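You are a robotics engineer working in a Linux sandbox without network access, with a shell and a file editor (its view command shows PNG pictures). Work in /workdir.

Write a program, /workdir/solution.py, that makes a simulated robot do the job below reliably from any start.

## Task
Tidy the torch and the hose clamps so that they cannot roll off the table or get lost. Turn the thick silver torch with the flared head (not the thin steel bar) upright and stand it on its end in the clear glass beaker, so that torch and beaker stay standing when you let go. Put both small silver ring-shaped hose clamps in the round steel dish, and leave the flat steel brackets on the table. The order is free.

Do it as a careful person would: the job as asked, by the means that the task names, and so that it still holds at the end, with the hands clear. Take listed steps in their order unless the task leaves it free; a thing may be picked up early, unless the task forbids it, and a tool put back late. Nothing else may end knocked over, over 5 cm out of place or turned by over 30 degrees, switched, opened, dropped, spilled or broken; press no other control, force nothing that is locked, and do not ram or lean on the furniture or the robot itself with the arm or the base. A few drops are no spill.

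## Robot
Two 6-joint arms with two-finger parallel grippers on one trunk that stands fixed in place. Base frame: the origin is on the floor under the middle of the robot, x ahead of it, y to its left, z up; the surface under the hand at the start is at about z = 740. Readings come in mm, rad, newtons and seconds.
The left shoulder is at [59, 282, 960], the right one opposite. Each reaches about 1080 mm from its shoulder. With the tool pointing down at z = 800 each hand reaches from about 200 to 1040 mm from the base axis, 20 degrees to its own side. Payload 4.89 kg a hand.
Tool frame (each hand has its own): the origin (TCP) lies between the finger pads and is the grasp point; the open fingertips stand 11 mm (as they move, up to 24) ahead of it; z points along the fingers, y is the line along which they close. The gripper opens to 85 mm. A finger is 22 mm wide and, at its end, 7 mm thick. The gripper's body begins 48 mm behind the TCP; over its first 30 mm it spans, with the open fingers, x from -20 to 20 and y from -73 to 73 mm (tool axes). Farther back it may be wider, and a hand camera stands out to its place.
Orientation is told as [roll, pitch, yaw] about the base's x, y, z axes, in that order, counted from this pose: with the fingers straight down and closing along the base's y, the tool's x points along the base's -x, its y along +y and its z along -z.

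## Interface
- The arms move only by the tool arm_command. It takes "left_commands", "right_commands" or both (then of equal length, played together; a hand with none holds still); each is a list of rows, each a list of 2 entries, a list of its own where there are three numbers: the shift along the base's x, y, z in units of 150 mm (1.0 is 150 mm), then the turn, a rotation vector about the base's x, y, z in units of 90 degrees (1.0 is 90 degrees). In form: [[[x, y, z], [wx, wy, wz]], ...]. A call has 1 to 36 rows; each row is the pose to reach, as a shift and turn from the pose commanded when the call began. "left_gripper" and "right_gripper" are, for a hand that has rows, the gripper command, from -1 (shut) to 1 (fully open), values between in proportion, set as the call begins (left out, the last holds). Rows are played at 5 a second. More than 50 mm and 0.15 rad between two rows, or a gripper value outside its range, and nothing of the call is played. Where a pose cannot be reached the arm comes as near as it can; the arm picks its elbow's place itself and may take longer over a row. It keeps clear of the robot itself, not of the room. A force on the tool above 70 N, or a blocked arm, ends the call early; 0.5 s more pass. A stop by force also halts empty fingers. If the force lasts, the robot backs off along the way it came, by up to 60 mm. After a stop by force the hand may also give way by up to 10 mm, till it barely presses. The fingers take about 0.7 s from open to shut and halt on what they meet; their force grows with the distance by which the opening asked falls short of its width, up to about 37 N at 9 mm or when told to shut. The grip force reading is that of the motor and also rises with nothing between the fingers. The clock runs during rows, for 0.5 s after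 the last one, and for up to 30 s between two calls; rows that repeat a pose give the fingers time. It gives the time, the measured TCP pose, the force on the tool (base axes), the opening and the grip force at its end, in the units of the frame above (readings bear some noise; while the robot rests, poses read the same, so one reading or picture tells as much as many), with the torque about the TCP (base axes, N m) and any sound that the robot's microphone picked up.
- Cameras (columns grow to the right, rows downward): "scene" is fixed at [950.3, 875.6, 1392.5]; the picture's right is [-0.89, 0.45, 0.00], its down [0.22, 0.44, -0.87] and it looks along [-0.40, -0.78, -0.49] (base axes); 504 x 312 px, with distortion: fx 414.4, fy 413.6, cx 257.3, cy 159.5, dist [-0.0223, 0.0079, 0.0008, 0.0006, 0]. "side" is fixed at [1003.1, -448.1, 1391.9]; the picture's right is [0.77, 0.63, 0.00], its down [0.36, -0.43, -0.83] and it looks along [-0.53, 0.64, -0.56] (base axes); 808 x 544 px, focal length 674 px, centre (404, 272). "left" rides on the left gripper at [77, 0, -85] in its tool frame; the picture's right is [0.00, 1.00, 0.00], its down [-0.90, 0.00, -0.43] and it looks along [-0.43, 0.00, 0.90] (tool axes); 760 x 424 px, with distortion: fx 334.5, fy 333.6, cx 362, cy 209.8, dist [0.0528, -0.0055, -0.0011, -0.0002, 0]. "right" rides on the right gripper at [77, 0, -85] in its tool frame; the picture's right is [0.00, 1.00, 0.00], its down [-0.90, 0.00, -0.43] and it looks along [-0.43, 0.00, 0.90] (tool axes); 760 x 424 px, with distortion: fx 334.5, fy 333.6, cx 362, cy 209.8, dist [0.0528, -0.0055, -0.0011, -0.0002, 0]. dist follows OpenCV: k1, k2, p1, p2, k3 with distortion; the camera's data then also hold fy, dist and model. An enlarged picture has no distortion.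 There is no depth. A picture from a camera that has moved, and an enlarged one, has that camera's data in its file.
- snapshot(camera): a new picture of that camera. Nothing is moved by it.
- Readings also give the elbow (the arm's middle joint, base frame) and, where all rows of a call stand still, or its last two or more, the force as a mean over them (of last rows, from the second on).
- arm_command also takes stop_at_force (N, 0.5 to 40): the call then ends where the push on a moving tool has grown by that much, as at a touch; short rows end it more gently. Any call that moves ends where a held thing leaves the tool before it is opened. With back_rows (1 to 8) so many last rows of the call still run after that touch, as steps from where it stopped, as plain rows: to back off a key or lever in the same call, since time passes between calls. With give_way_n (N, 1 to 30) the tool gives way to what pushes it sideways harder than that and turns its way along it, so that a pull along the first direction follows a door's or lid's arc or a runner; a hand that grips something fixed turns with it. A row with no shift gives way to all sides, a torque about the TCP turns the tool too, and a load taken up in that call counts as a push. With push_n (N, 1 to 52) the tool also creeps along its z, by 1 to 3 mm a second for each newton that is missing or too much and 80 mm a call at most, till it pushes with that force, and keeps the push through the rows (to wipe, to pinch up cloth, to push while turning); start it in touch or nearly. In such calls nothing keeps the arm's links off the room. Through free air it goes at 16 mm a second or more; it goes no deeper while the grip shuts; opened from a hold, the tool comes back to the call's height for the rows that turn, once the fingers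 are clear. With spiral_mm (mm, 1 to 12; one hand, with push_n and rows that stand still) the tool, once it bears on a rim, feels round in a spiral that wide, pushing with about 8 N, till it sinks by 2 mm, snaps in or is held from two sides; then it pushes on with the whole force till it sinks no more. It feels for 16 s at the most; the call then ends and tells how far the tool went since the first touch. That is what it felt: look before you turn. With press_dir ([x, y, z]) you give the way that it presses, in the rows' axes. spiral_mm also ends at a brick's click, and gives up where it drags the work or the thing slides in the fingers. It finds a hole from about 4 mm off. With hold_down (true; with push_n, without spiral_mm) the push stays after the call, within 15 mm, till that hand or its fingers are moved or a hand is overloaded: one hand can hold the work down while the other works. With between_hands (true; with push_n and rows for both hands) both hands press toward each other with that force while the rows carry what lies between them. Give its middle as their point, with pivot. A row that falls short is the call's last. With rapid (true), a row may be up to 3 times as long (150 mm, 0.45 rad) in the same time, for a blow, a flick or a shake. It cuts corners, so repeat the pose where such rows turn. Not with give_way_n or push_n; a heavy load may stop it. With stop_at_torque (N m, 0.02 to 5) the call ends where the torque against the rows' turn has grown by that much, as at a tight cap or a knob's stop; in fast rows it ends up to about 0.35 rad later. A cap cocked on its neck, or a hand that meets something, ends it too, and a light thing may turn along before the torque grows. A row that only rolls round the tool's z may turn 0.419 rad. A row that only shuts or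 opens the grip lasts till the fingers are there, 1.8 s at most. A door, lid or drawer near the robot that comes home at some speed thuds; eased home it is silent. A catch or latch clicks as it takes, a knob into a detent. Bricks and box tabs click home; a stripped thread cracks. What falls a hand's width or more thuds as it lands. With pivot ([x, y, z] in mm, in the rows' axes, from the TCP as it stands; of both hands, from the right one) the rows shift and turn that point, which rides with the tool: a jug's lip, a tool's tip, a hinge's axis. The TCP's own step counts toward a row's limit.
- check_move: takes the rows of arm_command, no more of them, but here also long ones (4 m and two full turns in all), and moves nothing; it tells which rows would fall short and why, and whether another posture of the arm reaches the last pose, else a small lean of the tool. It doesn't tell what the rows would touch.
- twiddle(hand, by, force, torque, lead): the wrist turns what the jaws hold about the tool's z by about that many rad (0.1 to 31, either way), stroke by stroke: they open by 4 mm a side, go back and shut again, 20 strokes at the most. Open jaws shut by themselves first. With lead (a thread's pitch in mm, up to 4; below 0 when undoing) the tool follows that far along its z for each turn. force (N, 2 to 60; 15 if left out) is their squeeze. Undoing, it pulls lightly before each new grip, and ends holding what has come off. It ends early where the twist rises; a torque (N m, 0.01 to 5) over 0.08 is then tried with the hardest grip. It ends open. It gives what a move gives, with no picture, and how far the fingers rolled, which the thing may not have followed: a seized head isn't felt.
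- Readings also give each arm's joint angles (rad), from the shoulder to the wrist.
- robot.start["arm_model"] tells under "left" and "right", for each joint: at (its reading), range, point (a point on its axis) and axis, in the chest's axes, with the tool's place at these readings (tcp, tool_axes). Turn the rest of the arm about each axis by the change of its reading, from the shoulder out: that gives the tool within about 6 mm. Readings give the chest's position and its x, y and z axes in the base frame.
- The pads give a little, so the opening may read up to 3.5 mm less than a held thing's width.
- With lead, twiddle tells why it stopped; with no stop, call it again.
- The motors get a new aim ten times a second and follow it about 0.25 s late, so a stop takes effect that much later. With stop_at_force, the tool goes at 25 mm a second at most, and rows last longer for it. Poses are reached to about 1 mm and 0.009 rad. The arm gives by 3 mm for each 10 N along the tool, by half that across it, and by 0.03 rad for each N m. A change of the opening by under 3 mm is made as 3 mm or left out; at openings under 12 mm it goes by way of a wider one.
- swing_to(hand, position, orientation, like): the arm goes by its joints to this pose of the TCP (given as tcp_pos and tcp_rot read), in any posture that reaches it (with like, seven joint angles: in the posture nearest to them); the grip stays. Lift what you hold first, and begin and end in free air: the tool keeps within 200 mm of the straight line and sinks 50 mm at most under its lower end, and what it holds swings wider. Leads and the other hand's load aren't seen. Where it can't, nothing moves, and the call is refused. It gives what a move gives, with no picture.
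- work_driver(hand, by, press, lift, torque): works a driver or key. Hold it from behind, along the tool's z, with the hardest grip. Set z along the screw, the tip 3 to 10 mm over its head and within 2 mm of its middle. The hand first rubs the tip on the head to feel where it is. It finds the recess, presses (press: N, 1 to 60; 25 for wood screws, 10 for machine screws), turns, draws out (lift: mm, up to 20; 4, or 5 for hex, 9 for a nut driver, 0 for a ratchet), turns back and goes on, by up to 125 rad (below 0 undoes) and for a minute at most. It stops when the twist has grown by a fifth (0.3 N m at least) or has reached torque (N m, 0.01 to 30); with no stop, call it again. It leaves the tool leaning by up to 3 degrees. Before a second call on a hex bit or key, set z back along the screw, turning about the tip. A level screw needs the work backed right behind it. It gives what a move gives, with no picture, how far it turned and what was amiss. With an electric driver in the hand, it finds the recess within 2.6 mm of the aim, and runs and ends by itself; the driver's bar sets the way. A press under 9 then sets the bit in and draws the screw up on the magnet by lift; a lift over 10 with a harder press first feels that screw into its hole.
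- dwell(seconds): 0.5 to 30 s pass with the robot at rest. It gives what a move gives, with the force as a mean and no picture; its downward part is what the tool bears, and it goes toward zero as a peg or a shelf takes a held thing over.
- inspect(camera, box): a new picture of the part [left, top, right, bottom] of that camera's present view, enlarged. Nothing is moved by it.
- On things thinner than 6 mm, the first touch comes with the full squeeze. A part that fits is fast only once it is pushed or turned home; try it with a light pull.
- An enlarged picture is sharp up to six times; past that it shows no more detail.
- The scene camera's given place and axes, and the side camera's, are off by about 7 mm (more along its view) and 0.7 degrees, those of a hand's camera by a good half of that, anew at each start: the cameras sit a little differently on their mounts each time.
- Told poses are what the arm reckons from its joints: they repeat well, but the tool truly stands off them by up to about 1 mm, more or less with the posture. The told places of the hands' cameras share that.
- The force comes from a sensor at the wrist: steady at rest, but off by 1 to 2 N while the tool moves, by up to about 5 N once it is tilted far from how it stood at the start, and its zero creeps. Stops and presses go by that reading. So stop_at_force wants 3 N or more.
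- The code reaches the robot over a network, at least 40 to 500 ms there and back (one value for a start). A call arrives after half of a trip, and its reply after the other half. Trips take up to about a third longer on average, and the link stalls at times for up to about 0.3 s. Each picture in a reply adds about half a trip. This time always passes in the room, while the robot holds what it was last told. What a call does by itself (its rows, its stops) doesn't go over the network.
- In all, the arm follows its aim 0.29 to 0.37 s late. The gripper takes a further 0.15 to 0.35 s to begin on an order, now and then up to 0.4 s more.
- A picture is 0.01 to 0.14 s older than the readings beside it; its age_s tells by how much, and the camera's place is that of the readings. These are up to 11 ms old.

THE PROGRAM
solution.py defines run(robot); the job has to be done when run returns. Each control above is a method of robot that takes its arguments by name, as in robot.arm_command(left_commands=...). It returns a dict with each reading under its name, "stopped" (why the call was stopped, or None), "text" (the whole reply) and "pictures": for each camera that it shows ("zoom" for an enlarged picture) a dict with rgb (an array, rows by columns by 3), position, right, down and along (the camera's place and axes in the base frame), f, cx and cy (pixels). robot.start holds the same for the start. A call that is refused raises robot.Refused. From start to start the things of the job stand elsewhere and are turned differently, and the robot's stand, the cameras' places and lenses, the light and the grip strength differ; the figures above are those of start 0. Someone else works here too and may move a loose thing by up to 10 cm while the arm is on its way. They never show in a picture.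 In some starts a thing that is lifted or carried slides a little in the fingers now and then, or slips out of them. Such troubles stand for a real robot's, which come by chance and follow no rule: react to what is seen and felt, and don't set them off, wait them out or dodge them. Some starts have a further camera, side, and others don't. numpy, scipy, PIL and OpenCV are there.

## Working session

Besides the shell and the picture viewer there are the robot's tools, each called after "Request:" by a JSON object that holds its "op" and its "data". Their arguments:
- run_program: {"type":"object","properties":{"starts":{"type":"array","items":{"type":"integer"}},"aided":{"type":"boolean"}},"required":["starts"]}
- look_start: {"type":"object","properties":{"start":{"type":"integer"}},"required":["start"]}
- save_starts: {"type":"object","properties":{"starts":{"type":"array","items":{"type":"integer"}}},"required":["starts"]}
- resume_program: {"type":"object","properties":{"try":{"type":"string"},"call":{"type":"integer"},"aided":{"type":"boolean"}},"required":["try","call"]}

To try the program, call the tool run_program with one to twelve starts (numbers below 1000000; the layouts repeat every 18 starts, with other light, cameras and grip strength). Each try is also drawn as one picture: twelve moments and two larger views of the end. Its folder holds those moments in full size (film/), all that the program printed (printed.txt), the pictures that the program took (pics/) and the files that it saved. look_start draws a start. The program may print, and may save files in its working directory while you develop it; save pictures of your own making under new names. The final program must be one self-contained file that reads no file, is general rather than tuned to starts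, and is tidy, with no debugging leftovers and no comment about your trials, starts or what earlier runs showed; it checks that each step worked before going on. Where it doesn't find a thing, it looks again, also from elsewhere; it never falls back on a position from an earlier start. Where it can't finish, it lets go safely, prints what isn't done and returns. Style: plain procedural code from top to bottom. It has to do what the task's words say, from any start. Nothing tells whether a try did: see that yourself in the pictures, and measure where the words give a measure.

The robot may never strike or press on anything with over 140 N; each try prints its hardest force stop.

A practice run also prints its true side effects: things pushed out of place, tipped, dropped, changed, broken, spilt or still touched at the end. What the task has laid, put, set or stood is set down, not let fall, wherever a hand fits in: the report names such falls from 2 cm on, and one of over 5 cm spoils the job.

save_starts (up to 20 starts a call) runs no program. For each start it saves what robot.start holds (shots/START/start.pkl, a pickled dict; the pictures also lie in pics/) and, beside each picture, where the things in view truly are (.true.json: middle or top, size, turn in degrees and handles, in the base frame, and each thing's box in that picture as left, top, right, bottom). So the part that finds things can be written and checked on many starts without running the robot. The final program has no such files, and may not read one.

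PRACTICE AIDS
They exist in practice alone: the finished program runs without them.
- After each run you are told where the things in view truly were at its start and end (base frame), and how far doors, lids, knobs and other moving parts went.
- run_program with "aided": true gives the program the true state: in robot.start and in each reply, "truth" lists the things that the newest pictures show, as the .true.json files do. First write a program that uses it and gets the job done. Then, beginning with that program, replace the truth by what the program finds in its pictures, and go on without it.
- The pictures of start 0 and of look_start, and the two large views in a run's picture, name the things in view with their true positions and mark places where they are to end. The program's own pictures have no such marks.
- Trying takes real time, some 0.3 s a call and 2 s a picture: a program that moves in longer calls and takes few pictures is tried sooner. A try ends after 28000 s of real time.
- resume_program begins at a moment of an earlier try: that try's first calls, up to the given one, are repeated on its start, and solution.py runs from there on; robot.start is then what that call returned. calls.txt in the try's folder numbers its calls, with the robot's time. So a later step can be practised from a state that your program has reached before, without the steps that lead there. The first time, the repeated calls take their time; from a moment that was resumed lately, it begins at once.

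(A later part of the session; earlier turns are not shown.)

```bash
cd /workdir && cat src/job.py src/tail.py
```

```text
# ---------------------------------------------------------------- the hose clamps

def clamps_in_dish(robot, expected):
    """The clamps in the dish, judged from three sides unless as many show as expected; None without a dish."""
    dish = find(robot, "dish")
    if dish is None:
        return None
    views = []
    for yaw in (0, 1.2, -1.2):
        hand = look_at(robot, dish, yaw, 250)
        seen = []
        for clamp in glance(robot, hand, "clamp in dish", dish, 90) if hand else ():
            if all(np.linalg.norm(clamp[:2] - other[:2]) > 14 for other in seen):
                seen.append(clamp)
        if len(seen) == expected:
            return seen
        views.append(seen)
    return sorted(views, key=len)[1]


def opening_for(width):
    return min(1.4 * width + 9, 68)


def clamp_grips(hand, clamp, failures):
    """Poses that take the clamp and the widths held, cheapest first; each failure favours another way."""
    options = []
    ways = CLAMP_WAYS[clamp[4]]
    favoured = ways[failures % len(ways)] if failures else None
    pitches = np.radians([0, -8, 8, -15, 15, -22, 22, -30, 30, -38, 38])
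    for way, flip, pitch in itertools.product(ways, (0, np.pi), pitches):
        turn, shift, width, cost = way
        yaw = wrap(clamp[3] + turn + flip)
        middle = clamp[:3] + shift * heading(clamp[3])
        pads = axes([0, 0, 0, yaw, pitch])[:, 2] * (fingertip(width) + 4) + 9 * np.sin(pitch) * heading(yaw)
        tips = clamp[2] - (7.5 if width > 30 else 10.5)
        grip = np.r_[middle[:2] - pads[:2], tips + finger_depth(width, pitch), yaw, pitch]
        margin = margin_of(hand, grip, raised(grip, 860))
        if margin > 0.04 and clearance(hand, grip, opening_for(width)) > CLEAR:
            room = min(clearance(hand, grip, opening_for(width), among=clutter), 6) * (0.8 if width > 30 else 0.4)
            cost += 14 * abs(pitch) - room - 6 * min(margin, 0.3) + 0.3 * abs(yaw) - 16 * (way is favoured)
            options.append((cost, grip, width))
    return [option[1:] for option in sorted(options, key=lambda option: option[0])]


def reach_over_clamp(robot, clamp, failures):
    """Bring an open hand over the clamp; gives the hand, the grip under it and its width, or None."""
    for hand in hands_for(clamp, places["dish"]):
        park(robot, OTHER[hand])
        for grip, width in clamp_grips(hand, clamp, failures)[:8]:
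            way = route(hand, here(hand), raised(grip, grip[2] + 60), 85)
            DBG("clamp grip", hand, grip, width, way is not None, clearance(hand, grip, opening_for(width), among=clutter))
            if way and robot_allows(robot, hand, way + [raised(way[-1], grip[2])]):
                return (hand, grip, width) if follow(robot, hand, way, 40, 0.125, 66) else None
    return None


def take_clamp(robot, clamp, failures):
    """Grip and lift the clamp; gives the hand, its pose at the grip and the clamp as it lay, or None."""
    for _ in range(2):
        reached = reach_over_clamp(robot, clamp, failures)
        if reached is None:
            return None
        hand, grip, width = reached
        before, clamp = clamp, confirm(robot, hand, "clamp", clamp, 0.52)
        if clamp is None:
            return None
        grip = shifted(grip, clamp[:3] - before[:3])
        if clamp[4] == before[4] and abs(wrap(clamp[3] - before[3])) < (0.35 if width > 30 else 0.15):
            break
    arrived = go(robot, hand, raised(grip, grip[2] + 45), opening_for(width)) and straight(robot, hand, grip, 5, 5)
    can_pinch = width < 30 and here(hand)[2] < grip[2] + 5.5
    if (arrived or can_pinch) and abs(set_grip(robot, hand, 0) - width - 1) < 7:
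        loads[hand] = [(*(clamp[:3] - (clamp[4] / 2 - 2) * UP - grip[:3]) @ axes(grip), 30)]
        if rise(robot, hand, 860) and holding(hand):
            return hand, grip, clamp
    put_back(robot, hand, grip, opening_for(width))
    return None


def spot_in_dish(hand, grip, clamp, dish, others):
    """The pose in which the held clamp lies on the dish's floor, beside the others, or None."""
    aside = 4 * heading(clamp[3]) if clamp[4] == LYING else 15 * heading(grip[3] + np.pi / 2)
    offset = (clamp[:3] + aside - grip[:3])[:2]
    options = []
    for yaw, sign in itertools.product(np.radians(np.arange(-180, 180, 15)), (1, -1)):
        middle = dish[:2] + 28 * sign * heading(yaw)[:2]
        turned = Rotation.from_euler("z", yaw - grip[3]).apply([*offset, 0])
        pose = np.r_[middle - turned[:2], grip[2] - clamp[2] + clamp[4] + DISH_FLOOR - 4, yaw, grip[4]]
        room = min([np.linalg.norm(middle - other[:2] - 4 * heading(other[3])[:2]) for other in others] + [55])
        margin = margin_of(hand, pose, raised(pose, 880))
        options.append((abs(wrap(yaw - here(hand)[3])) - room - 5 * min(margin, 0.3), pose))
    others_only = {name: obstacle for name, obstacle in obstacles.items() if name != "dish"}
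    for _, pose in sorted(options, key=lambda option: option[0]):
        if margin_of(hand, pose) > 0 and clearance(hand, pose, 56, among=others_only) > CLEAR \
                and route(hand, here(hand), raised(pose, 880), 56, loads[hand]):
            return pose
    return None


def lower_into_dish(robot, hand, spot, dish):
    """From over the spot: come down, looking at the dish on the way, and let go once the clamp touches its floor."""
    for height, least in ((880, 0.45), (spot[2] + 42, 0.3)):
        if not straight(robot, hand, raised(spot, height), 10, 6):
            return False
        seen = confirm(robot, hand, "dish", dish, least)
        if seen is None:
            return False
        spot, dish = shifted(spot, seen[:3] - dish[:3]), seen
    straight(robot, hand, raised(spot, here(hand)[2]))
    touched = feel_down(robot, hand, spot[2] + 2, 9) if holding(hand) else None
    DBG("touched", touched, spot[2])
    if touched is None or touched > spot[2] + 17 or not holding(hand):
        return False
    let_go(robot, hand, now[hand + "_opening"] + 11)
    return True


def lay_in_dish(robot, hand, grip, clamp, others):
    """Carry the held clamp to the dish, wherever that is by now, and set it down there; True if that was done."""
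    before = dish = places["dish"]
    for _ in range(4):
        spot = spot_in_dish(hand, grip, clamp, dish, [other + dish - before for other in others])
        DBG("spot", spot)
        if spot is None:
            return False
        if go(robot, hand, raised(spot, 880)) and lower_into_dish(robot, hand, spot, dish):
            if clamp[4] == ON_EDGE:     # a finger lays it flat on the way out
                straight(robot, hand, shifted(here(hand), 28 * heading(spot[3] + np.pi / 2) + 4 * UP), 4, 5)
            rise(robot, hand, 880)
            return True
        if not (holding(hand) and rise(robot, hand, 880)):
            return False
        dish = find_again(robot, hand, "dish")
        if dish is None or not holding(hand):
            return False
    return False


def count_near(thing, others):
    return sum(np.linalg.norm(thing[:2] - other[:2]) < 5 for other in others)


def tidy_clamps(robot):
    """Bring clamps to the dish till two are seen in it; gives how many are there."""
    expected, inside, tried = 0, None, []
    for _ in range(18):
        inside = clamps_in_dish(robot, expected) if inside is None else inside
        DBG("IN DISH", inside)
        if inside is None or len(inside) >= 2:
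            break
        clamp = find(robot, "clamp", [other for other in tried if count_near(other, tried) > 4])
        if clamp is None:
            break
        taken = take_clamp(robot, clamp, count_near(clamp, tried))
        tried.append(clamp)
        if taken is None:
            continue
        hand, grip, clamp = taken
        opening = opening_for(now[hand + "_opening"])
        done = lay_in_dish(robot, hand, grip, clamp, inside)
        if not done:
            if not holding(hand):
                places["clamp"] = np.r_[here(hand)[:2], clamp[2:4]]
            put_back(robot, hand, grip, opening)
        expected, inside = len(inside) + done, None
    return len((clamps_in_dish(robot, expected) if inside is None else inside) or ())


# ---------------------------------------------------------------- the torch

def torch_grip(torch, station, pitch):
    """The pose that holds the lying torch this far from its head's face, leaning towards its tail."""
    place = torch[:2] - (station - TORCH_LENGTH / 2) * heading(torch[3])[:2]
    return np.r_[place, TABLE + 2 + finger_depth(30, pitch), wrap(torch[3] + np.pi), pitch]


def hold_at(grip, station):
    """How a torch taken at this grip sits in the hand: lean, ahead, aside and drop (see in_hand)."""
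    axis = TABLE + 19 - TORCH_SLOPE * (station - TORCH_LENGTH / 2)
    return np.array([grip[4] - np.pi / 2 - TORCH_SLOPE, grip[2] - axis, 0, station])


def torch_balls(hold):
    face, along = in_hand(np.zeros(3), np.eye(3), hold[None])
    return [(*(face[0] + station * along[0]), radius)
            for station, radius in ((14, 26), (40, 23), (65, 18), (90, 18), (152, 18))]


def slant_grips(hand, torch, room):
    """Grips in reach from which the hand can turn the torch upright, this far clear of the clutter."""
    grips = [torch_grip(torch, TORCH_HOLD, pitch) for pitch in np.radians([45, 41, 51])]
    return [grip for grip in grips if margin_of(hand, grip, raised(grip, 900)) > 0.05
            and clearance(hand, path_through([raised(grip, 900), grip], 20), 52) > CLEAR + 2
            and clearance(hand, grip, 52, among=clutter) > room]


def over_beaker(hold, beaker, yaw, height):
    """The pose that has the held torch upright over the beaker, with its face at this height."""
    lean, ahead, aside, drop = hold
    place = beaker[:2] - (ahead - HOLD_BIAS) * heading(yaw)[:2] - aside * heading(yaw + np.pi / 2)[:2]
    return np.r_[place, height + drop, yaw, lean]


def way_to_beaker(hand, start, hold, beaker):
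    """Ways from start to a pose that sees the beaker's rim and from which the torch can go in, best first."""
    options = []
    for yaw, side in itertools.product(np.radians(np.arange(0, 360, 15)), (1, -1)):
        top = over_beaker(hold, beaker, yaw, beaker[2] + 20)
        low = over_beaker(hold, beaker, yaw, BEAKER_FLOOR)
        look = shifted(top, -85 * heading(yaw) + 80 * side * heading(yaw + np.pi / 2))
        poses = [look, top, low, shifted(low, 45 * UP - 75 * heading(yaw))]
        margin = margin_of(hand, *path_through(poses))
        if margin < 0.05 or clearance(hand, path_through(poses[:2]), 30) < CLEAR:
            continue
        way = route(hand, start, look, 30, torch_balls(hold))
        if way:
            behind = min(places["from edge"]((beaker[:2] + 150 * heading(yaw)[:2])[None])[0], 40) / 40
            length = sum(np.linalg.norm(b[:3] - a[:3]) for a, b in zip(way, way[1:]))
            cost = 0.15 * abs(way[-1][3] - start[3]) + length / 2000 - min(margin, 0.5) - 0.15 * behind
            options.append((cost, way, [np.r_[pose[:3], way[-1][3], pose[4]] for pose in poses[1:]]))
    return [option[1:] for option in sorted(options, key=lambda option: option[0])]


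def torch_stays(robot, hand, torch):
    """Whether a look from where the hand is shows the torch lying as before."""
    seen = confirm(robot, hand, "torch", torch, 0.25)
    return seen is not None and np.linalg.norm(seen[:2] - torch[:2]) < 8 and abs(wrap(seen[3] - torch[3])) < 0.08


def grip_torch(robot, hand, torch, station, pitch):
    """Come down to the torch, looking again at each step, then grip and lift it; gives the grip or None."""
    grip = torch_grip(torch, station, pitch)
    above = raised(grip, grip[2] + (80 if pitch > 0.6 else 125))
    if not (go(robot, hand, above, 52) and torch_stays(robot, hand, torch)):
        return None
    torch = places["torch"]
    grip = torch_grip(torch, station, pitch)
    arrived = all(straight(robot, hand, pose, 5, 5) and torch_stays(robot, hand, torch)
                  for pose in (raised(grip, grip[2] + 45), grip))
    if arrived and 25 < set_grip(robot, hand, 0) < 35:
        loads[hand] = torch_balls(hold_at(grip, station))
        if rise(robot, hand, 880) and holding(hand):
            return grip
    put_back(robot, hand, grip, 52)
    places["torch"] = torch
    return None


def bare_places(shot, torch):
    """Other ways for the torch to lie on bare wood, clear of the edge, the dish and the beaker; nearest first."""
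    low, cell = torch[:2] - 260, 2.0
    view, inside = top_view(shot, TABLE, low, low + 520, cell)
    light, warm = against_wood(shot, view)
    bare = ndimage.median_filter((inside & (light > 0.45) & (warm > 0.45)).astype(np.uint8), 3)
    ends = cast(shot, project(shot, torch[:3] + np.outer([-75, 75], heading(torch[3]))), TABLE)
    cv2.line(bare, *((ends[:, 1::-1] - low[::-1]) / cell).astype(int).tolist(), 1, 34)
    free = cell * ndimage.distance_transform_edt(np.pad(bare, 1))[1:-1, 1:-1]
    steps = np.arange(-150, 151, 30)
    moves = itertools.product(steps, steps, np.radians(np.arange(-180, 180, 15)))
    for x, y, turn in sorted(moves, key=lambda move: np.hypot(*move[:2]) + 50 * abs(move[2]))[1:]:
        target = torch + [x, y, 0, turn]
        spine = target[:2] + np.outer(np.linspace(-84, 84, 8), heading(target[3])[:2])
        on_wood = free[tuple(((spine - low) / cell).astype(int).T)].min() >= 40
        apart = min(distance(spine).min() for distance, _ in obstacles.values()) >= 60
        if on_wood and apart and places["from edge"](spine).min() >= 50:
            yield target


def can_shift(hand, start, end):
    """Whether the hand can take the torch by its waist at one pose and lay it down at the other."""
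    for pose in (start, end):
        if margin_of(hand, pose) < 0.05 or not is_free(hand, [raised(pose, 880), pose], 52):
            return False
    way = route(hand, raised(start, 880), raised(end, 880), 30, torch_balls(hold_at(start, TORCH_WAIST)))
    return way is not None and abs(way[-1][3] - start[3]) <= np.pi


def shift_torch(robot, torch, beaker):
    """Lay the torch down nearby, where a hand can take it slantwise; False if there is no such place."""
    viewer = look_at(robot, torch, 0, 400)
    for target in bare_places(take_picture(robot, viewer), torch) if viewer else ():
        taker, slant = hands_for(target, beaker)[0], torch_grip(target, TORCH_HOLD, np.pi / 4)
        roomy = margin_of(taker, slant) > 0.2 and clearance(taker, slant, 52) > CLEAR + 20
        if not (roomy and slant_grips(taker, target, 10)):
            continue
        for hand, pitch in itertools.product(hands_for(torch, target), (0, 0.3, -0.25)):
            end = torch_grip(target, TORCH_WAIST, pitch)
            if not can_shift(hand, torch_grip(torch, TORCH_WAIST, pitch), end):
                continue
            DBG("shift", hand, pitch, target)
            park(robot, OTHER[hand])
            grip = grip_torch(robot, hand, torch, TORCH_WAIST, pitch)
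            if grip is not None:
                arrived = go(robot, hand, raised(end, 880))
                places["torch"] = target if arrived else np.r_[here(hand)[:2], torch[2:]]
                put_back(robot, hand, end if arrived else grip, 52)
            return True
    return False


def measure_hold(robot, hand, hold):
    """How the torch sits in the hand now, as it may have slid; None if it cannot be made out."""
    tcp, frame = tool(hand)
    face, along = in_hand(tcp, frame, hold[None])
    shot = take_picture(robot, hand, face[0] + 58 * along[0], 55)

    def outline(tries):
        return torch_outline(shot, *in_hand(tcp, frame, tries))

    fits = [best_fit(shot, outline, hold + [sag, 0, 0, 0], [0.06, 4, 2, 14], 0.003)
            for sag in np.arange(-0.2, 0.65, 0.1)]
    best, score = max(fits, key=lambda fit: fit[1] - 0.1 * abs(fit[0][0] - hold[0]))
    DBG("hold", best * [57.3, 1, 1, 1], score, [round(float(f[1]), 2) for f in fits])
    if score < 0.25:
        return None
    loads[hand] = torch_balls(best)
    return best


def lower_into_beaker(robot, hand, hold, beaker):
    """From the pose that sees the rim: put the torch in, and let go once it stands on the beaker's floor."""
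    yaw = here(hand)[3]
    for _ in range(4):
        if not straight(robot, hand, over_beaker(hold, beaker, yaw, beaker[2] + 20), 15):
            return False
        before, hold = hold, measure_hold(robot, hand, hold)
        if hold is None:
            return False
        if (abs(hold - before) < [0.025, 2.5, 2.5, 5]).all():
            break
    hold = (hold + before) / 2
    straight(robot, hand, over_beaker(hold, beaker, yaw, beaker[2] + 14))
    if not straight(robot, hand, over_beaker(hold, beaker, yaw, beaker[2] - 30), 3.5, 4):
        return False
    rim = confirm(robot, hand, "beaker", beaker, 0.36)
    if rim is None or np.linalg.norm(rim[:2] - beaker[:2]) > 7:
        return False
    touched = feel_down(robot, hand, BEAKER_FLOOR + hold[3], 16)
    DBG("touched", touched, BEAKER_FLOOR + hold[3])
    if touched is None or touched > BEAKER_FLOOR + hold[3] + 20 or not holding(hand):
        return False
    let_go(robot, hand, 50)
    straight(robot, hand, shifted(here(hand), 45 * UP - 75 * heading(yaw)), 12)
    return True


def carry_to_beaker(robot, hand, hold):
    """Turn the held torch upright, and stand it in the beaker; True if it was let go there."""
    beaker = places["beaker"]
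    for attempt in range(5):
        seen = measure_hold(robot, hand, hold)
        hold = hold if seen is None else seen
        if hold[3] < TORCH_HOLD - 12 or (seen is None and attempt == 0):
            return False
        ways = way_to_beaker(hand, here(hand), hold, beaker)[:6]
        way = next((way for way, rest in ways if robot_allows(robot, hand, way + rest)), None)
        if way is None:
            return False
        if follow(robot, hand, way, 25, 0.1) and holding(hand):
            seen = measure_hold(robot, hand, hold)
            hold = hold if seen is None else seen
            rim = confirm(robot, hand, "beaker", beaker, 0.55)
            if rim is None:
                beaker = find_again(robot, hand, "beaker")
            elif seen is not None and lower_into_beaker(robot, hand, hold, rim):
                return True
            elif holding(hand):
                rise(robot, hand, rim[2] + hold[3] + 25)
        if beaker is None or not holding(hand):
            return False
    return False


def torch_stands(robot):
    """Whether a slanting look shows the torch upright inside the standing beaker."""
    for _ in range(2):
        beaker = places["beaker"]
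        obstacles["torch"] = round_obstacle(beaker, 32, BEAKER_FLOOR + TORCH_LENGTH + 3)
        hand = hands_near(beaker)[0]
        park(robot, OTHER[hand])
        turns = np.radians(sorted(np.arange(-180, 180, 30), key=abs))
        poses = [view_pose(hand, beaker, here(hand)[3] + turn, -0.65, 240) for turn in turns]
        views = 0
        for pose in poses:
            if views == 3 or not go(robot, hand, pose, 85):
                continue
            views += 1
            rim = confirm(robot, hand, "beaker", beaker, 0.4)
            if rim is None:
                continue
            shot = take_picture(robot, hand, rim - [0, 0, 10, 0], 100)
            _, score = best_fit(shot, lambda tries: torch_outline(shot, *standing(tries)), rim[:2], [13, 13])
            DBG("stands", score)
            if score > 0.3:
                return True
        if find(robot, "beaker") is None or np.linalg.norm(places["beaker"][:2] - beaker[:2]) < 8:
            break
    return False


def tidy_torch(robot):
    """Stand the torch in the beaker; True once it is seen to stand there."""
    shifts = 0
    for _ in range(14):
        beaker = find(robot, "beaker")
        torch = None if beaker is None else find(robot, "torch")
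        if torch is None:
            return False
        obstacles.pop("torch", None)
        options = ((hand, grip) for hand in hands_for(torch, beaker)
                   for grip in slant_grips(hand, torch, 0 if shifts < 3 else -12)
                   if way_to_beaker(hand, raised(grip, 880), hold_at(grip, TORCH_HOLD), beaker))
        for hand, grip in options:
            park(robot, OTHER[hand])
            way = route(hand, here(hand), raised(grip, grip[2] + 80), 85)
            DBG("torch grip", hand, grip, way is not None, clearance(hand, grip, 52, among=clutter))
            if way and robot_allows(robot, hand, way + [raised(way[-1], grip[2])]):
                break
        else:
            if shift_torch(robot, torch, beaker):
                shifts += 1
            elif shifts < 3:
                shifts = 3
            else:
                return False
            continue
        grip = grip_torch(robot, hand, torch, TORCH_HOLD, grip[4])
        if grip is None:
            continue
        placed = carry_to_beaker(robot, hand, hold_at(grip, TORCH_HOLD))
        over_it = np.linalg.norm(here(hand)[:2] - places["beaker"][:2]) < 120
        if not placed:
            if not holding(hand):
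                places["torch"] = np.r_[here(hand)[:2], torch[2:]]
            put_back(robot, hand, grip, 52)
        if (placed or over_it) and not holding(hand) and torch_stands(robot):
            return True
    return False


# ---------------------------------------------------------------- the job

def run(robot):
    now.update(robot.start)
    for memory in (obstacles, clutter, places, hints):
        memory.clear()
    for hand in SIDE:
        loads[hand] = []
        learn_camera(hand, robot.start["pictures"][hand])
    survey(robot)
    find(robot, "beaker")
    clamps = tidy_clamps(robot)
    upright = tidy_torch(robot)
    for hand in SIDE:
        park(robot, hand)
    DBG("END", clamps, upright)
    if clamps < 2:
        print(f"Not done: only {clamps} of the 2 hose clamps could be seen in the dish.")
    if not upright:
        print("Not done: the torch could not be seen standing in the beaker.")
    if clamps >= 2 and upright:
        print("Done: both hose clamps lie in the dish and the torch stands in the beaker.")
_run = run
def run(robot):
    if "left" not in robot.start.get("pictures", {}):
        robot.start["pictures"] = {h: robot.snapshot(camera=h)["pictures"][h] for h in ("left", "right", "scene")}
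    _run(robot)
```

```bash
cd /workdir && cat src/circles.py src/fit.py
```

```text
# ---------------------------------------------------------------- guessing where things are

def edge_field(rgb, faint):
    """Edges as complex numbers: twice their direction, and a size that levels off above faint."""
    logs = cv2.GaussianBlur(np.log(rgb.astype(np.float32) + 12), (0, 0), 0.8)
    slopes = (cv2.Sobel(logs, -1, 0, 1) + 1j * cv2.Sobel(logs, -1, 1, 0)) / 8
    squares = (slopes ** 2).mean(-1)
    return squares / (abs(squares) + faint ** 2)


def circle_scores(field, radius):
    """For each cell, how well edges run along the circle of this radius (in cells) around it; 1 at best."""
    reach = int(radius + 4)
    rows, columns = np.mgrid[-reach:reach + 1, -reach:reach + 1]
    weight = np.exp(-0.5 * ((np.hypot(rows, columns) - radius) / 0.9) ** 2)
    pattern = weight * np.exp(-2j * np.arctan2(columns, rows)) / weight.sum()
    return signal.fftconvolve(field, pattern.astype(np.complex64), "same").real


def footprint(shot, height):
    """Corners of the part of the work area that the picture may show on a level plane."""
    rows, columns = shot["rgb"].shape[:2]
    corners = cast(shot, [[0, 0], [columns, 0], [0, rows], [columns, rows]], height)[:, :2]
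    return np.maximum(corners.min(0), AREA[0]), np.minimum(corners.max(0), AREA[1])


def peaks_in(scores, least, apart):
    cells = np.argwhere((scores > least) & (scores == ndimage.maximum_filter(scores, apart)))
    return sorted(map(tuple, cells), key=lambda cell: -scores[cell])[:8]


def round_guesses(shot, kind):
    """Scores and places of level circles like the rim of this kind of thing."""
    radius, height, cell = RIMS[kind]
    low, high = footprint(shot, height)
    view, inside = top_view(shot, height, low, high, cell)
    scores = circle_scores(edge_field(view, 0.025) * inside, radius / cell)
    if kind in ("clamp", "raised clamp"):
        bright = cv2.dilate(against_wood(shot, view)[0], np.ones((9, 9), np.uint8)) > 0.4
        scores *= cv2.blur(bright.astype(np.float32), (int(2 * radius / cell),) * 2) > 0.3
    peaks = peaks_in(scores, 0.35, int(radius / cell))
    return [(scores[at], np.r_[low + cell * np.array(at), height, 0]) for at in peaks]


def steel_in(shot, rgb):
    """How much these colours look like steel: neither dark nor as warm as the wood."""
    light, warm = against_wood(shot, rgb)
    return np.clip(1.3 - 1.3 * warm, 0, 1) * (light > 0.45)


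def torch_guesses(shot):
    """Scores, places and directions of long strips of steel."""
    low, high = footprint(shot, TABLE + 20)
    view, inside = top_view(shot, TABLE + 20, low, high, 2.0)
    light, warm = against_wood(shot, view)
    busy = cv2.blur(abs(edge_field(view, 0.04)), (5, 5))
    steel = steel_in(shot, view) * np.minimum(2.5 * busy, 1) * inside
    no_wood = ((warm < 0.5) | (light < 0.4)) * 0.8 * inside
    x, y = 2.0 * np.mgrid[-45:46, -45:46]
    yaws, scores = np.arange(0, np.pi, np.pi / 24), []
    for yaw in yaws:
        along, across = abs(x * np.cos(yaw) + y * np.sin(yaw)), abs(y * np.cos(yaw) - x * np.sin(yaw))
        core, flanks = (along < 80) & (across < 10), (along < 80) & (across > 20) & (across < 32)
        scores.append(signal.fftconvolve(steel, core / core.sum(), "same")
                      - signal.fftconvolve(no_wood, flanks / flanks.sum(), "same"))
    best, turn = np.max(scores, 0), np.argmax(scores, 0)
    peaks = peaks_in(best, 0.4, 45)
    return [(best[at], np.r_[low + 2.0 * np.array(at), TABLE + 20, yaws[turn[at]]]) for at in peaks]


def steel_guesses(shot):
    """Scores and places of small patches of steel with many edges."""
    low, high = footprint(shot, TABLE + 20)
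    view, inside = top_view(shot, TABLE + 20, low, high, 1.0)
    scores = cv2.GaussianBlur(steel_in(shot, view) * abs(edge_field(view, 0.08)) * inside, (0, 0), 11)
    return [(scores[at], np.r_[low + at, TABLE + 20, 0]) for at in peaks_in(scores, 0.12, 30)]


# For each kind of thing: the looks that it may have, and how many guesses of each are followed up.
LOOKS = {"clamp": [("clamp", 3), ("clamp on edge", 3), ("raised clamp", 2)], "clamp in dish": [("clamp in dish", 5)],
         "dish": [("dish", 2)], "beaker": [("beaker", 2)], "torch": [("torch", 2)]}


def height_of(kind):
    return RIMS[kind][1] if kind in RIMS else TABLE + 20


def guesses_in(shot, kind):
    low, high = footprint(shot, height_of(kind))
    if (high - low).min() < 40:
        return []
    if kind == "clamp on edge":
        return steel_guesses(shot)
    return torch_guesses(shot) if kind == "torch" else round_guesses(shot, kind)


# ---------------------------------------------------------------- fitting outlines to a picture

def edge_support(shot, field, curves):
    """For curves of points in space, how well the picture's edges run along each piece; 1 at best."""
    pixels = project(shot, curves)
    steps = np.diff(pixels, axis=-2)
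    middles = pixels[..., 1:, :] - steps / 2
    seen = ndimage.map_coordinates(field, [middles[..., 1], middles[..., 0]], order=1)
    return (seen * np.exp(-2j * np.arctan2(-steps[..., 1], steps[..., 0]))).real


def best_fit(shot, outline, start, spread, pull=0.0, blend=np.mean):
    """The values near start for which outline(values) lies best on the picture's edges, and their score."""
    sharp = edge_field(shot["rgb"], 0.015)
    dice = np.random.default_rng(0)
    start, spread = np.array(start, float), np.array(spread, float)
    tries = start + spread * dice.uniform(-1, 1, (1500, len(start)))
    for blur in (3.0, 2.5, 2.0, 1.5, 1.2, 1.0, 1.0):
        field = ndimage.gaussian_filter(sharp, blur)
        scores = blend([edge_support(shot, field, curves).mean((1, 2)) for curves in outline(tries)], axis=0)
        order = np.argsort(pull * (((tries - start) / spread) ** 2).sum(1) - scores)
        best, score = tries[order[0]], scores[order[0]]
        elite = tries[order[:25]]
        mixes = elite[dice.integers(25, size=(3, 400))]
        jitter = spread * dice.normal(0, 0.015 * blur, mixes[0].shape)
        tries = np.r_[elite, mixes[0] + 0.4 * (mixes[1] - mixes[2]) + jitter]
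    return best, score


def torch_outline(shot, faces, alongs):
    """The two sides and the crosswise lines of torches, each given by its head's face and its way to the tail."""
    to_camera = shot["place"] - faces
    level = (to_camera * alongs).sum(1, keepdims=True)
    front = to_camera - level * alongs
    distance = np.linalg.norm(front, axis=1, keepdims=True)
    front /= distance
    frames = np.stack([alongs, front, np.cross(alongs, front)], 1)

    def on_surface(stations, angles):
        radii = np.interp(stations, *TORCH_SHAPE)
        local = np.stack(np.broadcast_arrays(stations, radii * np.cos(angles), radii * np.sin(angles)), -1)
        return faces[:, None, None] + local @ frames[:, None]

    stations = np.linspace(3, 162, 54)
    radii = np.interp(stations, *TORCH_SHAPE)
    graze = np.arccos(np.clip((radii + np.gradient(radii, stations) * (level - stations)) / distance, -1, 1))
    sides = on_surface(stations, np.stack([graze, -graze], 1))
    lines = on_surface(TORCH_LINES[:, None], np.linspace(-1.3, 1.3, 12)[None, None, :])
    return sides, lines


def lying(values):
    """Face and way to the tail of torches that lie with their middle at x, y and their head towards yaw."""
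    x, y, yaw = np.transpose(values)
    along = -np.stack([np.cos(yaw), np.sin(yaw), 0 * yaw + TORCH_SLOPE], -1)
    return np.stack([x, y, 0 * x + TABLE + 19], -1) - TORCH_LENGTH / 2 * along, along


def standing(values):
    """Face and way to the tail of torches that stand on the beaker's floor at x, y."""
    return np.c_[values, np.full(len(values), BEAKER_FLOOR)], np.tile(UP, (len(values), 1))


def in_hand(tcp, frame, values):
    """Face and way to the tail of held torches.

    Each is upright when the tool's pitch is lean; its face is then ahead, aside and drop from the TCP.
    """
    lean, ahead, aside, drop = np.transpose(values)
    upright = frame @ np.swapaxes(axes(np.c_[np.zeros((len(lean), 4)), lean]), 1, 2)
    return tcp + np.einsum("nij,jn->ni", upright, [ahead, aside, -drop]), upright[:, :, 2]


def fit_rims(shot, rims, guess, spread):
    """The common centre of level circles (radius, height), and its score over their part in the picture."""
    def outline(centres):
        return [rim_outline(np.c_[centres, np.full(len(centres), height)], radius) for radius, height in rims]

    centre, score = best_fit(shot, outline, guess[:2], [spread, spread])
    pixels = project(shot, outline(centre[None]))
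    shown = ((pixels > 0) & (pixels < shot["rgb"].shape[1::-1])).all(-1).mean()
    return centre, score / max(shown, 0.6)


def rim_outline(centres, radius):
    return centres[:, None, None] + radius * np.array([heading(angle) for angle in np.linspace(0, 2 * np.pi, 73)])


def with_housing(shot, centre, score):
    """The clamp with this rim, and the rim's score if the screw's housing shows as a bright knot of edges beside it."""
    view, inside = top_view(shot, centre[2] - 3, centre[:2] - 36, centre[:2] + 36, 0.3)
    busy, light = abs(edge_field(view, 0.05)) * inside, against_wood(shot, view)[0]
    x, y = 0.3 * np.mgrid[:len(busy), :busy.shape[1]] - 36
    knots = []
    for angle in np.radians(np.arange(0, 360, 4)):
        out, aside = x * np.cos(angle) + y * np.sin(angle), y * np.cos(angle) - x * np.sin(angle)
        box = (abs(out - 25) < 3.5) & (abs(aside) < 12)
        knots.append((busy[box].mean() * min(light[box].mean() / 0.6, 1), angle))
    knot, direction = max(knots)
    DBG("clamp", centre, direction, "rim", score, "housing", knot)
    return np.r_[centre, direction], score if knot > 0.35 else 0


def measure_clamp_in_dish(shot, guess):
    radius, height, _ = RIMS["clamp in dish"]
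    centre, score = fit_rims(shot, [(radius, height)], guess, 8)
    return with_housing(shot, np.r_[centre, height], score)


def measure_lying_clamp(shot, guess):
    """The clamp near the guess; the size and shape of its rim tell whether it lies or leans on something."""
    radius, height, _ = RIMS["clamp"]
    start = cast(shot, project(shot, guess[:3]), height)
    level, score = fit_rims(shot, [(radius, height)], start, 8)
    steps = np.array([[1, 0, 0], [0, 1, 0], (shot["place"] - start) / (shot["place"][2] - height)])

    def outline(tries):
        tilts = Rotation.from_rotvec(np.c_[tries[:, 3:], np.zeros(len(tries))]).inv().as_matrix()
        return [(start + tries[:, :3] @ steps)[:, None, None] + rim_outline(np.zeros((1, 3)), radius) @ tilts[:, None]]

    fits = [best_fit(shot, outline, [0, 0, rise, 0, 0], spread, 0.01)
            for rise, spread in ((28, [7, 7, 28, 0.05, 0.05]), (8, [5, 5, 10, 0.45, 0.45]))]
    change, propped = max(fits, key=lambda fit: fit[1])
    DBG("lifted", change, propped, score)
    if propped > max(score + 0.04, 0.74) and (change[2] > 5 or score < 0.6):
        return with_housing(shot, start + [*change[:2], max(change[2], 0)] @ steps, propped)
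    return with_housing(shot, np.r_[level, height], score)


def band_outline(tries):
    """The two rims and the crosswise slots of clamps on edge, each given by its middle, direction and lean."""
    frames = Rotation.from_euler("xz", np.c_[np.pi / 2 + tries[:, 4], tries[:, 3]]).inv().as_matrix()
    circles = rim_outline(np.outer([-6, 6, -2.5, 0, 2.5], UP), ON_EDGE / 2)[:, 0, ::2]
    return [tries[:, None, None, :3] + curves @ frames[:, None] for curves in (circles[:2], circles[2:].swapaxes(0, 1))]


def measure_clamp_on_edge(shot, guess):
    """The top of a clamp that stands on its band near the guess, and its score if that band is of steel."""
    start = np.r_[guess[:2], TABLE + 20]
    fits = [best_fit(shot, band_outline, [*start, guess[3] + turn, 0], [12, 12, 2, 0.3, 0.4], 0.005)
            for turn in np.radians(np.arange(-60, 91, 30))]
    best, score = max((best_fit(shot, band_outline, fit, [2, 2, 1, 0.05, 0.1], blend=np.min) for fit, _ in fits),
                      key=lambda fit: fit[1])
    pixels = project(shot, band_outline(best[None])[1]).astype(np.float32)[0]
    steel = steel_in(shot, cv2.remap(shot["rgb"], pixels, None, cv2.INTER_LINEAR)).mean()
    DBG("edge", best, score, steel)
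    top = best[:3] + ON_EDGE / 2 * (np.cos(best[4]) * UP - np.sin(best[4]) * heading(best[3] + np.pi / 2))
    return np.r_[top, best[3]], score if steel > 0.3 else 0


def measure_clamp(shot, guess):
    """The clamp near the guess, lying or on edge."""
    clamp, score = measure_lying_clamp(shot, guess)
    if score < 0.6:
        upright, fit = measure_clamp_on_edge(shot, guess)
        if fit + 0.18 > score:
            return np.r_[upright, ON_EDGE], fit + 0.18
    return np.r_[clamp, LYING], score


def measure_dish(shot, guess):
    radius, height, _ = RIMS["dish"]
    centre, score = fit_rims(shot, [(radius, height), (70, height), (62.5, DISH_FLOOR + 1)], guess, 16)
    DBG("dish", centre, score)
    return np.r_[centre, height, 0], score


def measure_beaker(shot, guess):
    radius, height, _ = RIMS["beaker"]
    centre, score = fit_rims(shot, [(radius, height)], guess, 10)
    DBG("beaker", centre, score)
    return np.r_[centre, height, 0], score


def measure_torch(shot, guess):
    """The lying torch near the guess; its score is low unless the head fits clearly better at one end."""
    along = heading(guess[3])
    steps = np.array([along, np.cross(UP, along), UP])
    fits = []
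    for yaw in (guess[3], guess[3] + np.pi):
        start = np.r_[guess[:2], yaw]
        change, score = best_fit(shot, lambda tries: torch_outline(shot, *lying(start + tries @ steps)),
                                 [0, 0, 0], [34, 8, 0.16])
        fits.append((score, *(start + change @ steps)))
    score, x, y, yaw = max(fits)
    DBG("torch", fits)
    return np.array([x, y, guess[2], wrap(yaw)]), min(score, 0.22 + score - min(fits)[0])


# For each kind of thing: how much of the picture is enlarged, how it is measured, and the score that it needs.
MEASURES = {"clamp": (42, measure_clamp, 0.6), "clamp in dish": (42, measure_clamp_in_dish, 0.6),
            "dish": (100, measure_dish, 0.52), "beaker": (60, measure_beaker, 0.68),
            "torch": (125, measure_torch, 0.3)}
```

```bash
cd /workdir && cat src/search.py src/dbg.py src/test.py; cat lg2.py; cat cl.py; cat ev.py; ls runs | tail -30
```

```text
# ---------------------------------------------------------------- looking for things

def map_table(shots):
    """Note the table's outline and the dark things on it: where no picture shows anything bright."""
    cell, lit, wood = 4.0, False, False
    for shot in shots:
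        view, inside = top_view(shot, TABLE + 30, *AREA, cell)
        light, warm = against_wood(shot, view)
        lit = lit | (inside & (light > np.where(warm > 0.45, 0.42, 0.8)))
        view, inside = top_view(shot, TABLE, *AREA, cell)
        light, warm = against_wood(shot, view)
        wood = wood | ndimage.binary_opening(inside & (light > 0.6) & (warm > 0.6), np.ones((5, 5)))
    top = np.zeros(wood.shape, np.uint8)
    cv2.fillConvexPoly(top, cv2.convexHull(cv2.findNonZero(wood.astype(np.uint8))), 1)
    dark = ndimage.binary_opening(~lit & ndimage.binary_erosion(top, iterations=6), np.ones((4, 4)))
    DBG_map = cv2.imwrite("map.png", (top * 100 + dark * 155).astype(np.uint8))

    def distance_to(cells):
        away = cell * ndimage.distance_transform_edt(~cells)
        return lambda xy: ndimage.map_coordinates(away, np.moveaxis(xy - AREA[0], -1, 0) / cell,
                                                  order=1, mode="nearest")

    clutter["dark things"] = (distance_to(dark), TABLE + 58)
    places["from edge"] = distance_to(top == 0)


def survey(robot):
    """Look the table over with both hands: set the cameras right, map it and collect hints."""
    shots = []
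    for hand, side in SIDE.items():
        park(robot, OTHER[hand])
        middle, near = np.array([540, 330 * side, TABLE]), []
        for yaw, pitch, distance in ((0, 0.25, 500), (1.4, 0, 380), (0, -0.15, 330), (-1.4, 0, 380)):
            go(robot, hand, view_pose(hand, middle, yaw * side, pitch, distance), 85)
            near.append(take_picture(robot, hand))
        cameras[hand]["fix"] = mount_error(near, middle)
        shots += [mounted(shot, cameras[hand]["fix"]) for shot in near]
        for y, yaw in ((430, 0.3), (170, -0.3)):
            go(robot, hand, view_pose(hand, [900, y * side, TABLE], yaw * side, -0.1, 380))
            shots.append(take_picture(robot, hand))
    map_table(shots)
    for kind in ("clamp", "dish", "beaker", "torch"):
        guesses = [guess for shot in shots for guess in guesses_in(shot, kind)]
        votes = [sum(score ** 4 for score, other in guesses if np.linalg.norm(other[:2] - guess[:2]) < 12)
                 for _, guess in guesses]
        hints[kind] = []
        for _, guess in (guesses[n] for n in np.argsort(votes)[::-1]):
            if all(np.linalg.norm(guess[:2] - hint[:2]) > 50 for hint in hints[kind]):
                hints[kind].append(guess)
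        hints[kind] = hints[kind][:5]
        DBG("hints", kind, hints[kind], sorted(votes)[::-1][:8])


def confirm(robot, hand, kind, guess, least=None):
    """Measure a thing from where the hand is; None if it is not at the guess.

    Where the hand hides part of a thing that is already known, a lower score is given as least.
    """
    half, measure, needed = MEASURES[kind]
    thing, score = measure(take_picture(robot, hand, guess, half), guess)
    if score < (least or needed):
        return None
    places[kind] = thing[:4]
    if kind in ("dish", "beaker"):
        radius, height, _ = RIMS[kind]
        obstacles[kind] = round_obstacle(thing, radius + 4, height + 1)
    return thing


def glance(robot, hand, kind, spot, half=150):
    """The things of this kind that show round a spot from where the hand is, one by one."""
    shot = take_picture(robot, hand, spot, half)
    for look, count in LOOKS[kind]:
        guesses = [guess for _, guess in guesses_in(shot, look) if np.linalg.norm(guess[:2] - spot[:2]) < 2 * half]
        DBG("glance", look, guesses)
        if "clamp" in kind and "dish" in places:
            near, far = (0, 60) if kind == "clamp in dish" else (80, np.inf)
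            guesses = [guess for guess in guesses if near <= np.linalg.norm(guess[:2] - places["dish"][:2]) < far]
        for guess in guesses[:count]:
            thing = confirm(robot, hand, kind, guess)
            if thing is not None:
                yield thing


def hands_near(spot):
    """Both hands, the one that gets to the spot more easily first."""
    return sorted(SIDE, key=lambda hand: np.linalg.norm(here(hand)[:2] - spot[:2]) - SIDE[hand] * spot[1])


def look_at(robot, spot, yaw, distance):
    """Bring a camera over the spot; gives the hand that carries it, or None."""
    busy = [hand for hand in SIDE if loads[hand]]
    for hand in busy or hands_near(spot):
        for pitch, turn in itertools.product((0.15, -0.1, -0.35), (0, -0.6, 0.6)):
            pose = view_pose(hand, spot, yaw + turn, pitch, distance)
            pose[2] = max(pose[2], 985 if busy else 0)
            if margin_of(hand, pose) > 0.05:
                park(robot, OTHER[hand])
                if go(robot, hand, pose, 85):
                    return hand
                if busy and not holding(hand):
                    return None
    return None


def find(robot, kind, ignore=()):
    """Search where the thing was seen last, then at the hints, then all over; gives it or None."""
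    views = []
    if kind in places:
        views += [(places[kind], 330), (places[kind] + [40, 50, 0, 1.1], 260), (places[kind] - [40, 50, 0, 1.1], 260)]
    views += [(hint, 330) for hint in hints[kind]]
    views += [(hint + [0, 0, 0, turn], 240) for hint in hints[kind][:2] for turn in (1.1, -1.1)]
    views += [((x, y, 0, 0.3 * np.sign(y)), 330) for y in (170, 570, -170, -570) for x in (420, 640, 860)]
    was_busy = any(loads.values())
    for (x, y, _, direction), distance in views:
        spot = np.array([x, y, height_of(kind)])
        hand = look_at(robot, spot, wrap(2 * direction) / 2, distance)
        if was_busy and not any(holding(hand) for hand in SIDE):
            return None
        for thing in glance(robot, hand, kind, spot, 190 if kind in ("dish", "torch") else 150) if hand else ():
            if all(np.linalg.norm(thing[:2] - other[:2]) > 10 for other in ignore):
                return thing
    return None


def find_again(robot, hand, kind):
    """Look for a thing that may have been moved: first from where this hand is, then from elsewhere."""
    thing = next(glance(robot, hand, kind, places[kind], 190), None)
    return find(robot, kind) if thing is None else thing


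def hands_for(*things):
    """Both hands, the one on the side of these things first."""
    return sorted(SIDE, key=lambda hand: -SIDE[hand] * sum(thing[1] for thing in things))


import json as _json, time as _time
_F = open('dbg.txt', 'w')
_N = [0]
def _r(x):
    if isinstance(x, (np.ndarray, np.floating, float)): return np.round(x, 2).tolist()
    if isinstance(x, (list, tuple)): return [_r(y) for y in x]
    return x
def DBG(*a):
    print(now.get('t'), *[_r(x) for x in a], file=_F, flush=True)
def DBG_move(h, goal):
    r = now
    ex = [l[:150] for l in r['text'].split('\n') if not l.startswith(('t:', 'left_', 'right_', 'chest', 'left joints', 'right joints', 'stopped'))]
    DBG('  mv', h, goal, r[h + '_tcp_pos'], 'F', r[h + '_wrist_force'], 'o', r[h + '_opening'], (r['stopped'] or '')[:90], ex or '')
def DBG_pic(h, reply, target):
    _N[0] += 1
    tr = [(t['name'][-6:], t['centre'], t['yaw'], t['tilt']) for t in reply.get('truth', []) if t['name'] in ('torch', 'hose clamp', 'parts dish', 'measuring beaker')]
    DBG('  pic', _N[0], h, None if target is None else np.round(target), tr or '')
_lay, _drops = lay_in_dish, [0]
def lay_in_dish(robot, hand, grip, clamp, others):
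    rng = np.random.default_rng(int(np.asarray(robot.start["pictures"]["scene"]["rgb"], float).sum()) + _drops[0])
    if "truth" not in now or _drops[0] >= 4 or (_drops[0] >= 2 and not others):
        return _lay(robot, hand, grip, clamp, others)
    _drops[0] += 1
    home = _home.setdefault("xy", np.array([(clamp[0] + 5) // 50 * 50 + 19, 0.0]))
    if "y" not in _home:
        second = abs(clamp[0] - home[0]) > 15
        _home["xy"] = home = clamp[:2] + ([-30, 65] if second else [0, 0]); _home["y"] = 1
    u = rng.uniform()
    if u < 0.6: target = home + [-125, -25] + rng.uniform(-1, 1, 2) * [35, 60]
    elif u < 0.75: target = home + [-20, -180] + rng.uniform(-1, 1, 2) * 35
    elif u < 0.85: target = home + [100, 0] + rng.uniform(-1, 1, 2) * 25
    else: target = home + [15, -20] + rng.uniform(-1, 1, 2) * [50, 90]
    pose = here(hand); pose[:2] = target + grip[:2] - clamp[:2]; pose[2] = 880
    go(robot, hand, pose)
    let_go(robot, hand, now[hand + "_opening"] + 12)
    DBG("DROPPED", round(u, 2), target - home, [(t["centre"], t["yaw"], t["tilt"]) for t in now.get("truth", []) if t["name"] == "hose clamp"])
    return False
_home = {}
def tidy_torch(robot):
    return True
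import sys,re
d=sys.argv[1];lo,hi=float(sys.argv[2]),float(sys.argv[3])
for l in open('runs/'+d+'/dbg.txt'):
    w=l.split()
    if not lo<=float(w[0])<=hi or w[1] in('check','go','glance','lifted','dish','beaker','hints','matches','mount'): continue
    if w[1]=='pic':
        m=re.findall(r"\[' clamp', (\[[^\]]*\]), ([-\d.]+), ([-\d.]+)\]",l);t=' '.join('%s y%s t%s'%(a.replace('.0',''),b[:-2],c) for a,b,c in m)
        if t!=globals().get('last'): print('   p'+w[2],t)
        last=t;continue
    if w[1]=='clamp' and ' rim ' in l and float(l.split(' rim ')[1].split()[0])<.55: continue
    if w[1]=='edge' and float(w[-2])<.33: continue
    if w[1]=='mv' and 'stopped' not in l and float(re.findall(r'\[([^\]]*)\]',l)[1].split(',')[2])>815: continue
    print(re.sub(r'(\.\d\d)\d+',r'\1',l.strip())[:175])
import sys,re,glob
for d in sorted(sum([glob.glob('runs/'+a) for a in sys.argv[1:]],[])):
    L=open(d+'/dbg.txt').read().splitlines(); out=[]; on=False; pic=0
    for i,l in enumerate(L):
        w=l.split()
        if w[1]=='pic': pic=w[2]
        if w[1]=='DROPPED':
            on=True; nxt=[x for x in L[i:] if ' pic ' in x][0]
            out.append('\n  DROP '+' '.join(f'{a}/{c}' for a,b,c in re.findall(r"(\[[^\[\]]*\]), ([-\d.]+), ([-\d.]+)\]",l)).replace('.0','')+f' p{pic}:')
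        if not on: continue
        if w[1:3]==['clamp','grip']: out.append(f"g{l.split('] ')[1].split()[0]}(r{float(w[-1]):.0f},p{pic})")
        elif w[1]=='mv' and 'left the tool' in l: out.append('LEFT'+re.findall(r'\[[^\]]*\]',l)[1])
        elif w[1]=='mv' and 'stopped' in l and not 'touched' in L[min(i+1,len(L)-1)]:
            g=[eval(x) for x in re.findall(r'\[[^\]]*\]',l)[:2]]; out.append(f'STOP+{g[1][2]-g[0][2]:.0f}')
        elif w[1]=='mv' and ' mv ' in L[i-1] and float(L[i-1].split(' o ')[1].split()[0])>float(l.split(' o ')[1].split()[0])+4 and eval(re.findall(r'\[[^\]]*\]',l)[1])[2]<845 and re.findall(r'\[[^\]]*\]',l)[1]==re.findall(r'\[[^\]]*\]',L[i-1])[1]: out.append('shut'+l.split(' o ')[1].split()[0])
        elif w[1]=='touched': out.append('SET' if 'None' not in l else 'NOTOUCH')
    print(d[5:],L[-1],' '.join(out))
import sys,re,glob,numpy as np
for d in sorted(sum([glob.glob('runs/'+a) for a in sys.argv[1:]],[])):
    L=open(d+'/dbg.txt').read().splitlines();out=[];prev=0
    cnt=lambda k:sum(bool(re.match(r'\S+ '+k,l)) for l in L)
    for i,l in enumerate(L):
        w=l.split()
        if 'left the tool' in l: out.append('SLIP@%s %s'%(w[0],re.findall(r'\[[^\]]*\]',l)[1]))
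        elif 'stopped in' in l and not (i+1<len(L) and 'touched' in L[i+1]): out.append('STOP@%s z%s'%(w[0],re.findall(r'\[[^\]]*\]',l)[1].split()[-1][:-1]))
        elif 'NO ROUTE' in l: out.append('noroute@'+w[0])
        elif 'REFUSED' in l or 'check refused' in l: out.append('REFUSED@'+w[0])
        elif w[1]=='check' and 'fall short' in l: out.append('short@'+w[0])
        elif w[1]=='shift': out.append('shift@'+w[0])
        elif w[1]=='mv' and l.rstrip().endswith("']"): out.append('TXT@%s %s'%(w[0],l[l.rindex("['"):][:70]))
    H=[re.findall(r'-?[\d.]+',l)[1:6] for l in L if ' hold [' in l]
    print(d[5:],L[-1],'grips',cnt('clamp grip'),cnt('torch grip'),'glances',cnt('glance'),'|',' '.join(out[:14]))
    print('     hold',' '.join('%.0f/%.0f/%.0f:%s'%(float(h[0]),float(h[1]),float(h[3]),h[4]) for h in H),'stands',[l.split()[2] for l in L if ' stands ' in l],
      'touch',[round(float(l.split()[2])-float(l.split()[3])) if 'None' not in l else None for l in L if ' touched ' in l])
014_start225214
014_start227015
014_start228816
014_start230617
015_start13
015_start4
015_start7
016_start0
016_start12
016_start13
016_start16
016_start2
016_start9
017_start300000
017_start301801
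017_start303602
017_start305403
017_start307204
017_start309005
017_start310806
017_start312607
017_start314408
018_start310806
019_start310806
020_start12
020_start13
020_start16
020_start4
020_start5
020_start9
```

```bash
cd /workdir && python cl.py '020_*'
```

```text
020_start12 367.7 END 2 True 
  DROP [948, 190, 749]/173 [949, 139, 750]/0 p20: g41(r-10,p25) 
  DROP [948, 190, 749]/173 [593, 245, 746]/180 p26: g41(r56,p31) LEFT[588.9, 236.2, 844.4] g41(r46,p34) SET g46(r22,p57) 
  DROP [968, 205, 748]/174 [545, 104, 760]/180 p58: g41(r6,p64) 
  DROP [962, 261, 746]/0 [545, 104, 760]/180 p65: g46(r6,p71) LEFT[520.9, 109.3, 879.6]
020_start13 733.6 END 0 True 
  DROP [877, 304, 750]/0 [879, 357, 757]/42 p20: g41(r6,p25) 
  DROP [961, 259, 768]/62 [879, 357, 757]/42 p26: g41(r0,p31) STOP+32 g41(r-13,p51) g41(r-13,p52) g13(r-13,p73) g41(r1,p76) g41(r-13,p96) g41(r5,p99) g41(r-13,p119) STOP+38 g41(r-4,p131) g13(r-7,p134) g41(r-13,p137) g41(r-13,p138) STOP+19 g46(r-7,p141) STOP+17 g13(r-11,p145) STOP+24 g41(r-13,p158) g46(r-13,p170) g46(r-13,p171) LEFT[948.2, 288.8, 857.5] g41(r-2,p174) g13(r3,p175) g41(r6,p178) g13(r7,p179)
020_start16 1502.0 END 1 True 
  DROP [819, 254, 750]/0 [837, 433, 747]/174 p20: g41(r7,p25) g41(r32,p26) LEFT[832.1, 428.0, 857.3] g41(r14,p29) 
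  DROP [840, 273, 750]/0 [691, 369, 746]/0 p30: g41(r5,p35) SET g41(r11,p45) 
  DROP [378, 448, 760]/0 [738, 160, 753]/90 p46: g11(r7,p72) g11(r16,p88) STOP+9 g11(r2,p112) STOP+10 g11(r9,p136) STOP+11 g41(r-6,p285) g13(r-7,p300) g41(r4,p314) g41(r-5,p446) g41(r-12,p454) g41(r15,p469) g13(r-24,p470)
020_start4 449.5 END 2 True 
  DROP [869, 202, 747]/173 [949, 139, 750]/0 p23: g13(r-10,p28) 
  DROP [869, 202, 747]/173 [975, 160, 750]/171 p29: g41(r14,p34) SET g41(r6,p44) 
  DROP [554, 172, 760]/180 [871, 229, 746]/0 p45: g41(r6,p52) STOP+6 g41(r3,p55) LEFT[857.8, 226.8, 844.8] g41(r13,p58) STOP+20 g41(r5,p61) g41(r12,p62) STOP+20 g13(r22,p65) 
  DROP [554, 172, 760]/180 [887, 124, 746]/0 p66: g46(r9,p73) SET
020_start5 1659.3 END 1 True 
  DROP [869, 304, 750]/0 [852, 98, 789]/0 p20: g41(r-5,p25) 
  DROP [869, 304, 750]/0 [852, 107, 789]/0 p26: g41(r-5,p31) SET g11(r40,p44) g41(r7,p45) 
  DROP [704, 176, 746]/180 [410, 376, 760]/0 p46: g41(r6,p52) 
  DROP [840, 190, 754]/110 [410, 376, 760]/0 p53: g41(r-9,p149) g11(r-13,p150) g41(r-13,p178) g11(r-13,p191) g13(r-13,p226) g11(r-13,p227) g41(r-12,p255) g46(r-13,p347) g11(r-13,p353) g11(r-13,p440)
020_start9 1018.7 END 1 True 
  DROP [869, 204, 750]/0 [905, 153, 750]/0 p21: g41(r6,p27) 
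  DROP [869, 204, 750]/0 [908, 162, 750]/0 p28: g41(r5,p34) SET g41(r7,p44) 
  DROP [753, 96, 764]/69 [491, 494, 760]/0 p45: g11(r-4,p80) STOP+12 g11(r-4,p113) g11(r-13,p130) STOP+19 g11(r-11,p147) STOP+10 g11(r-4,p164) STOP+11
```

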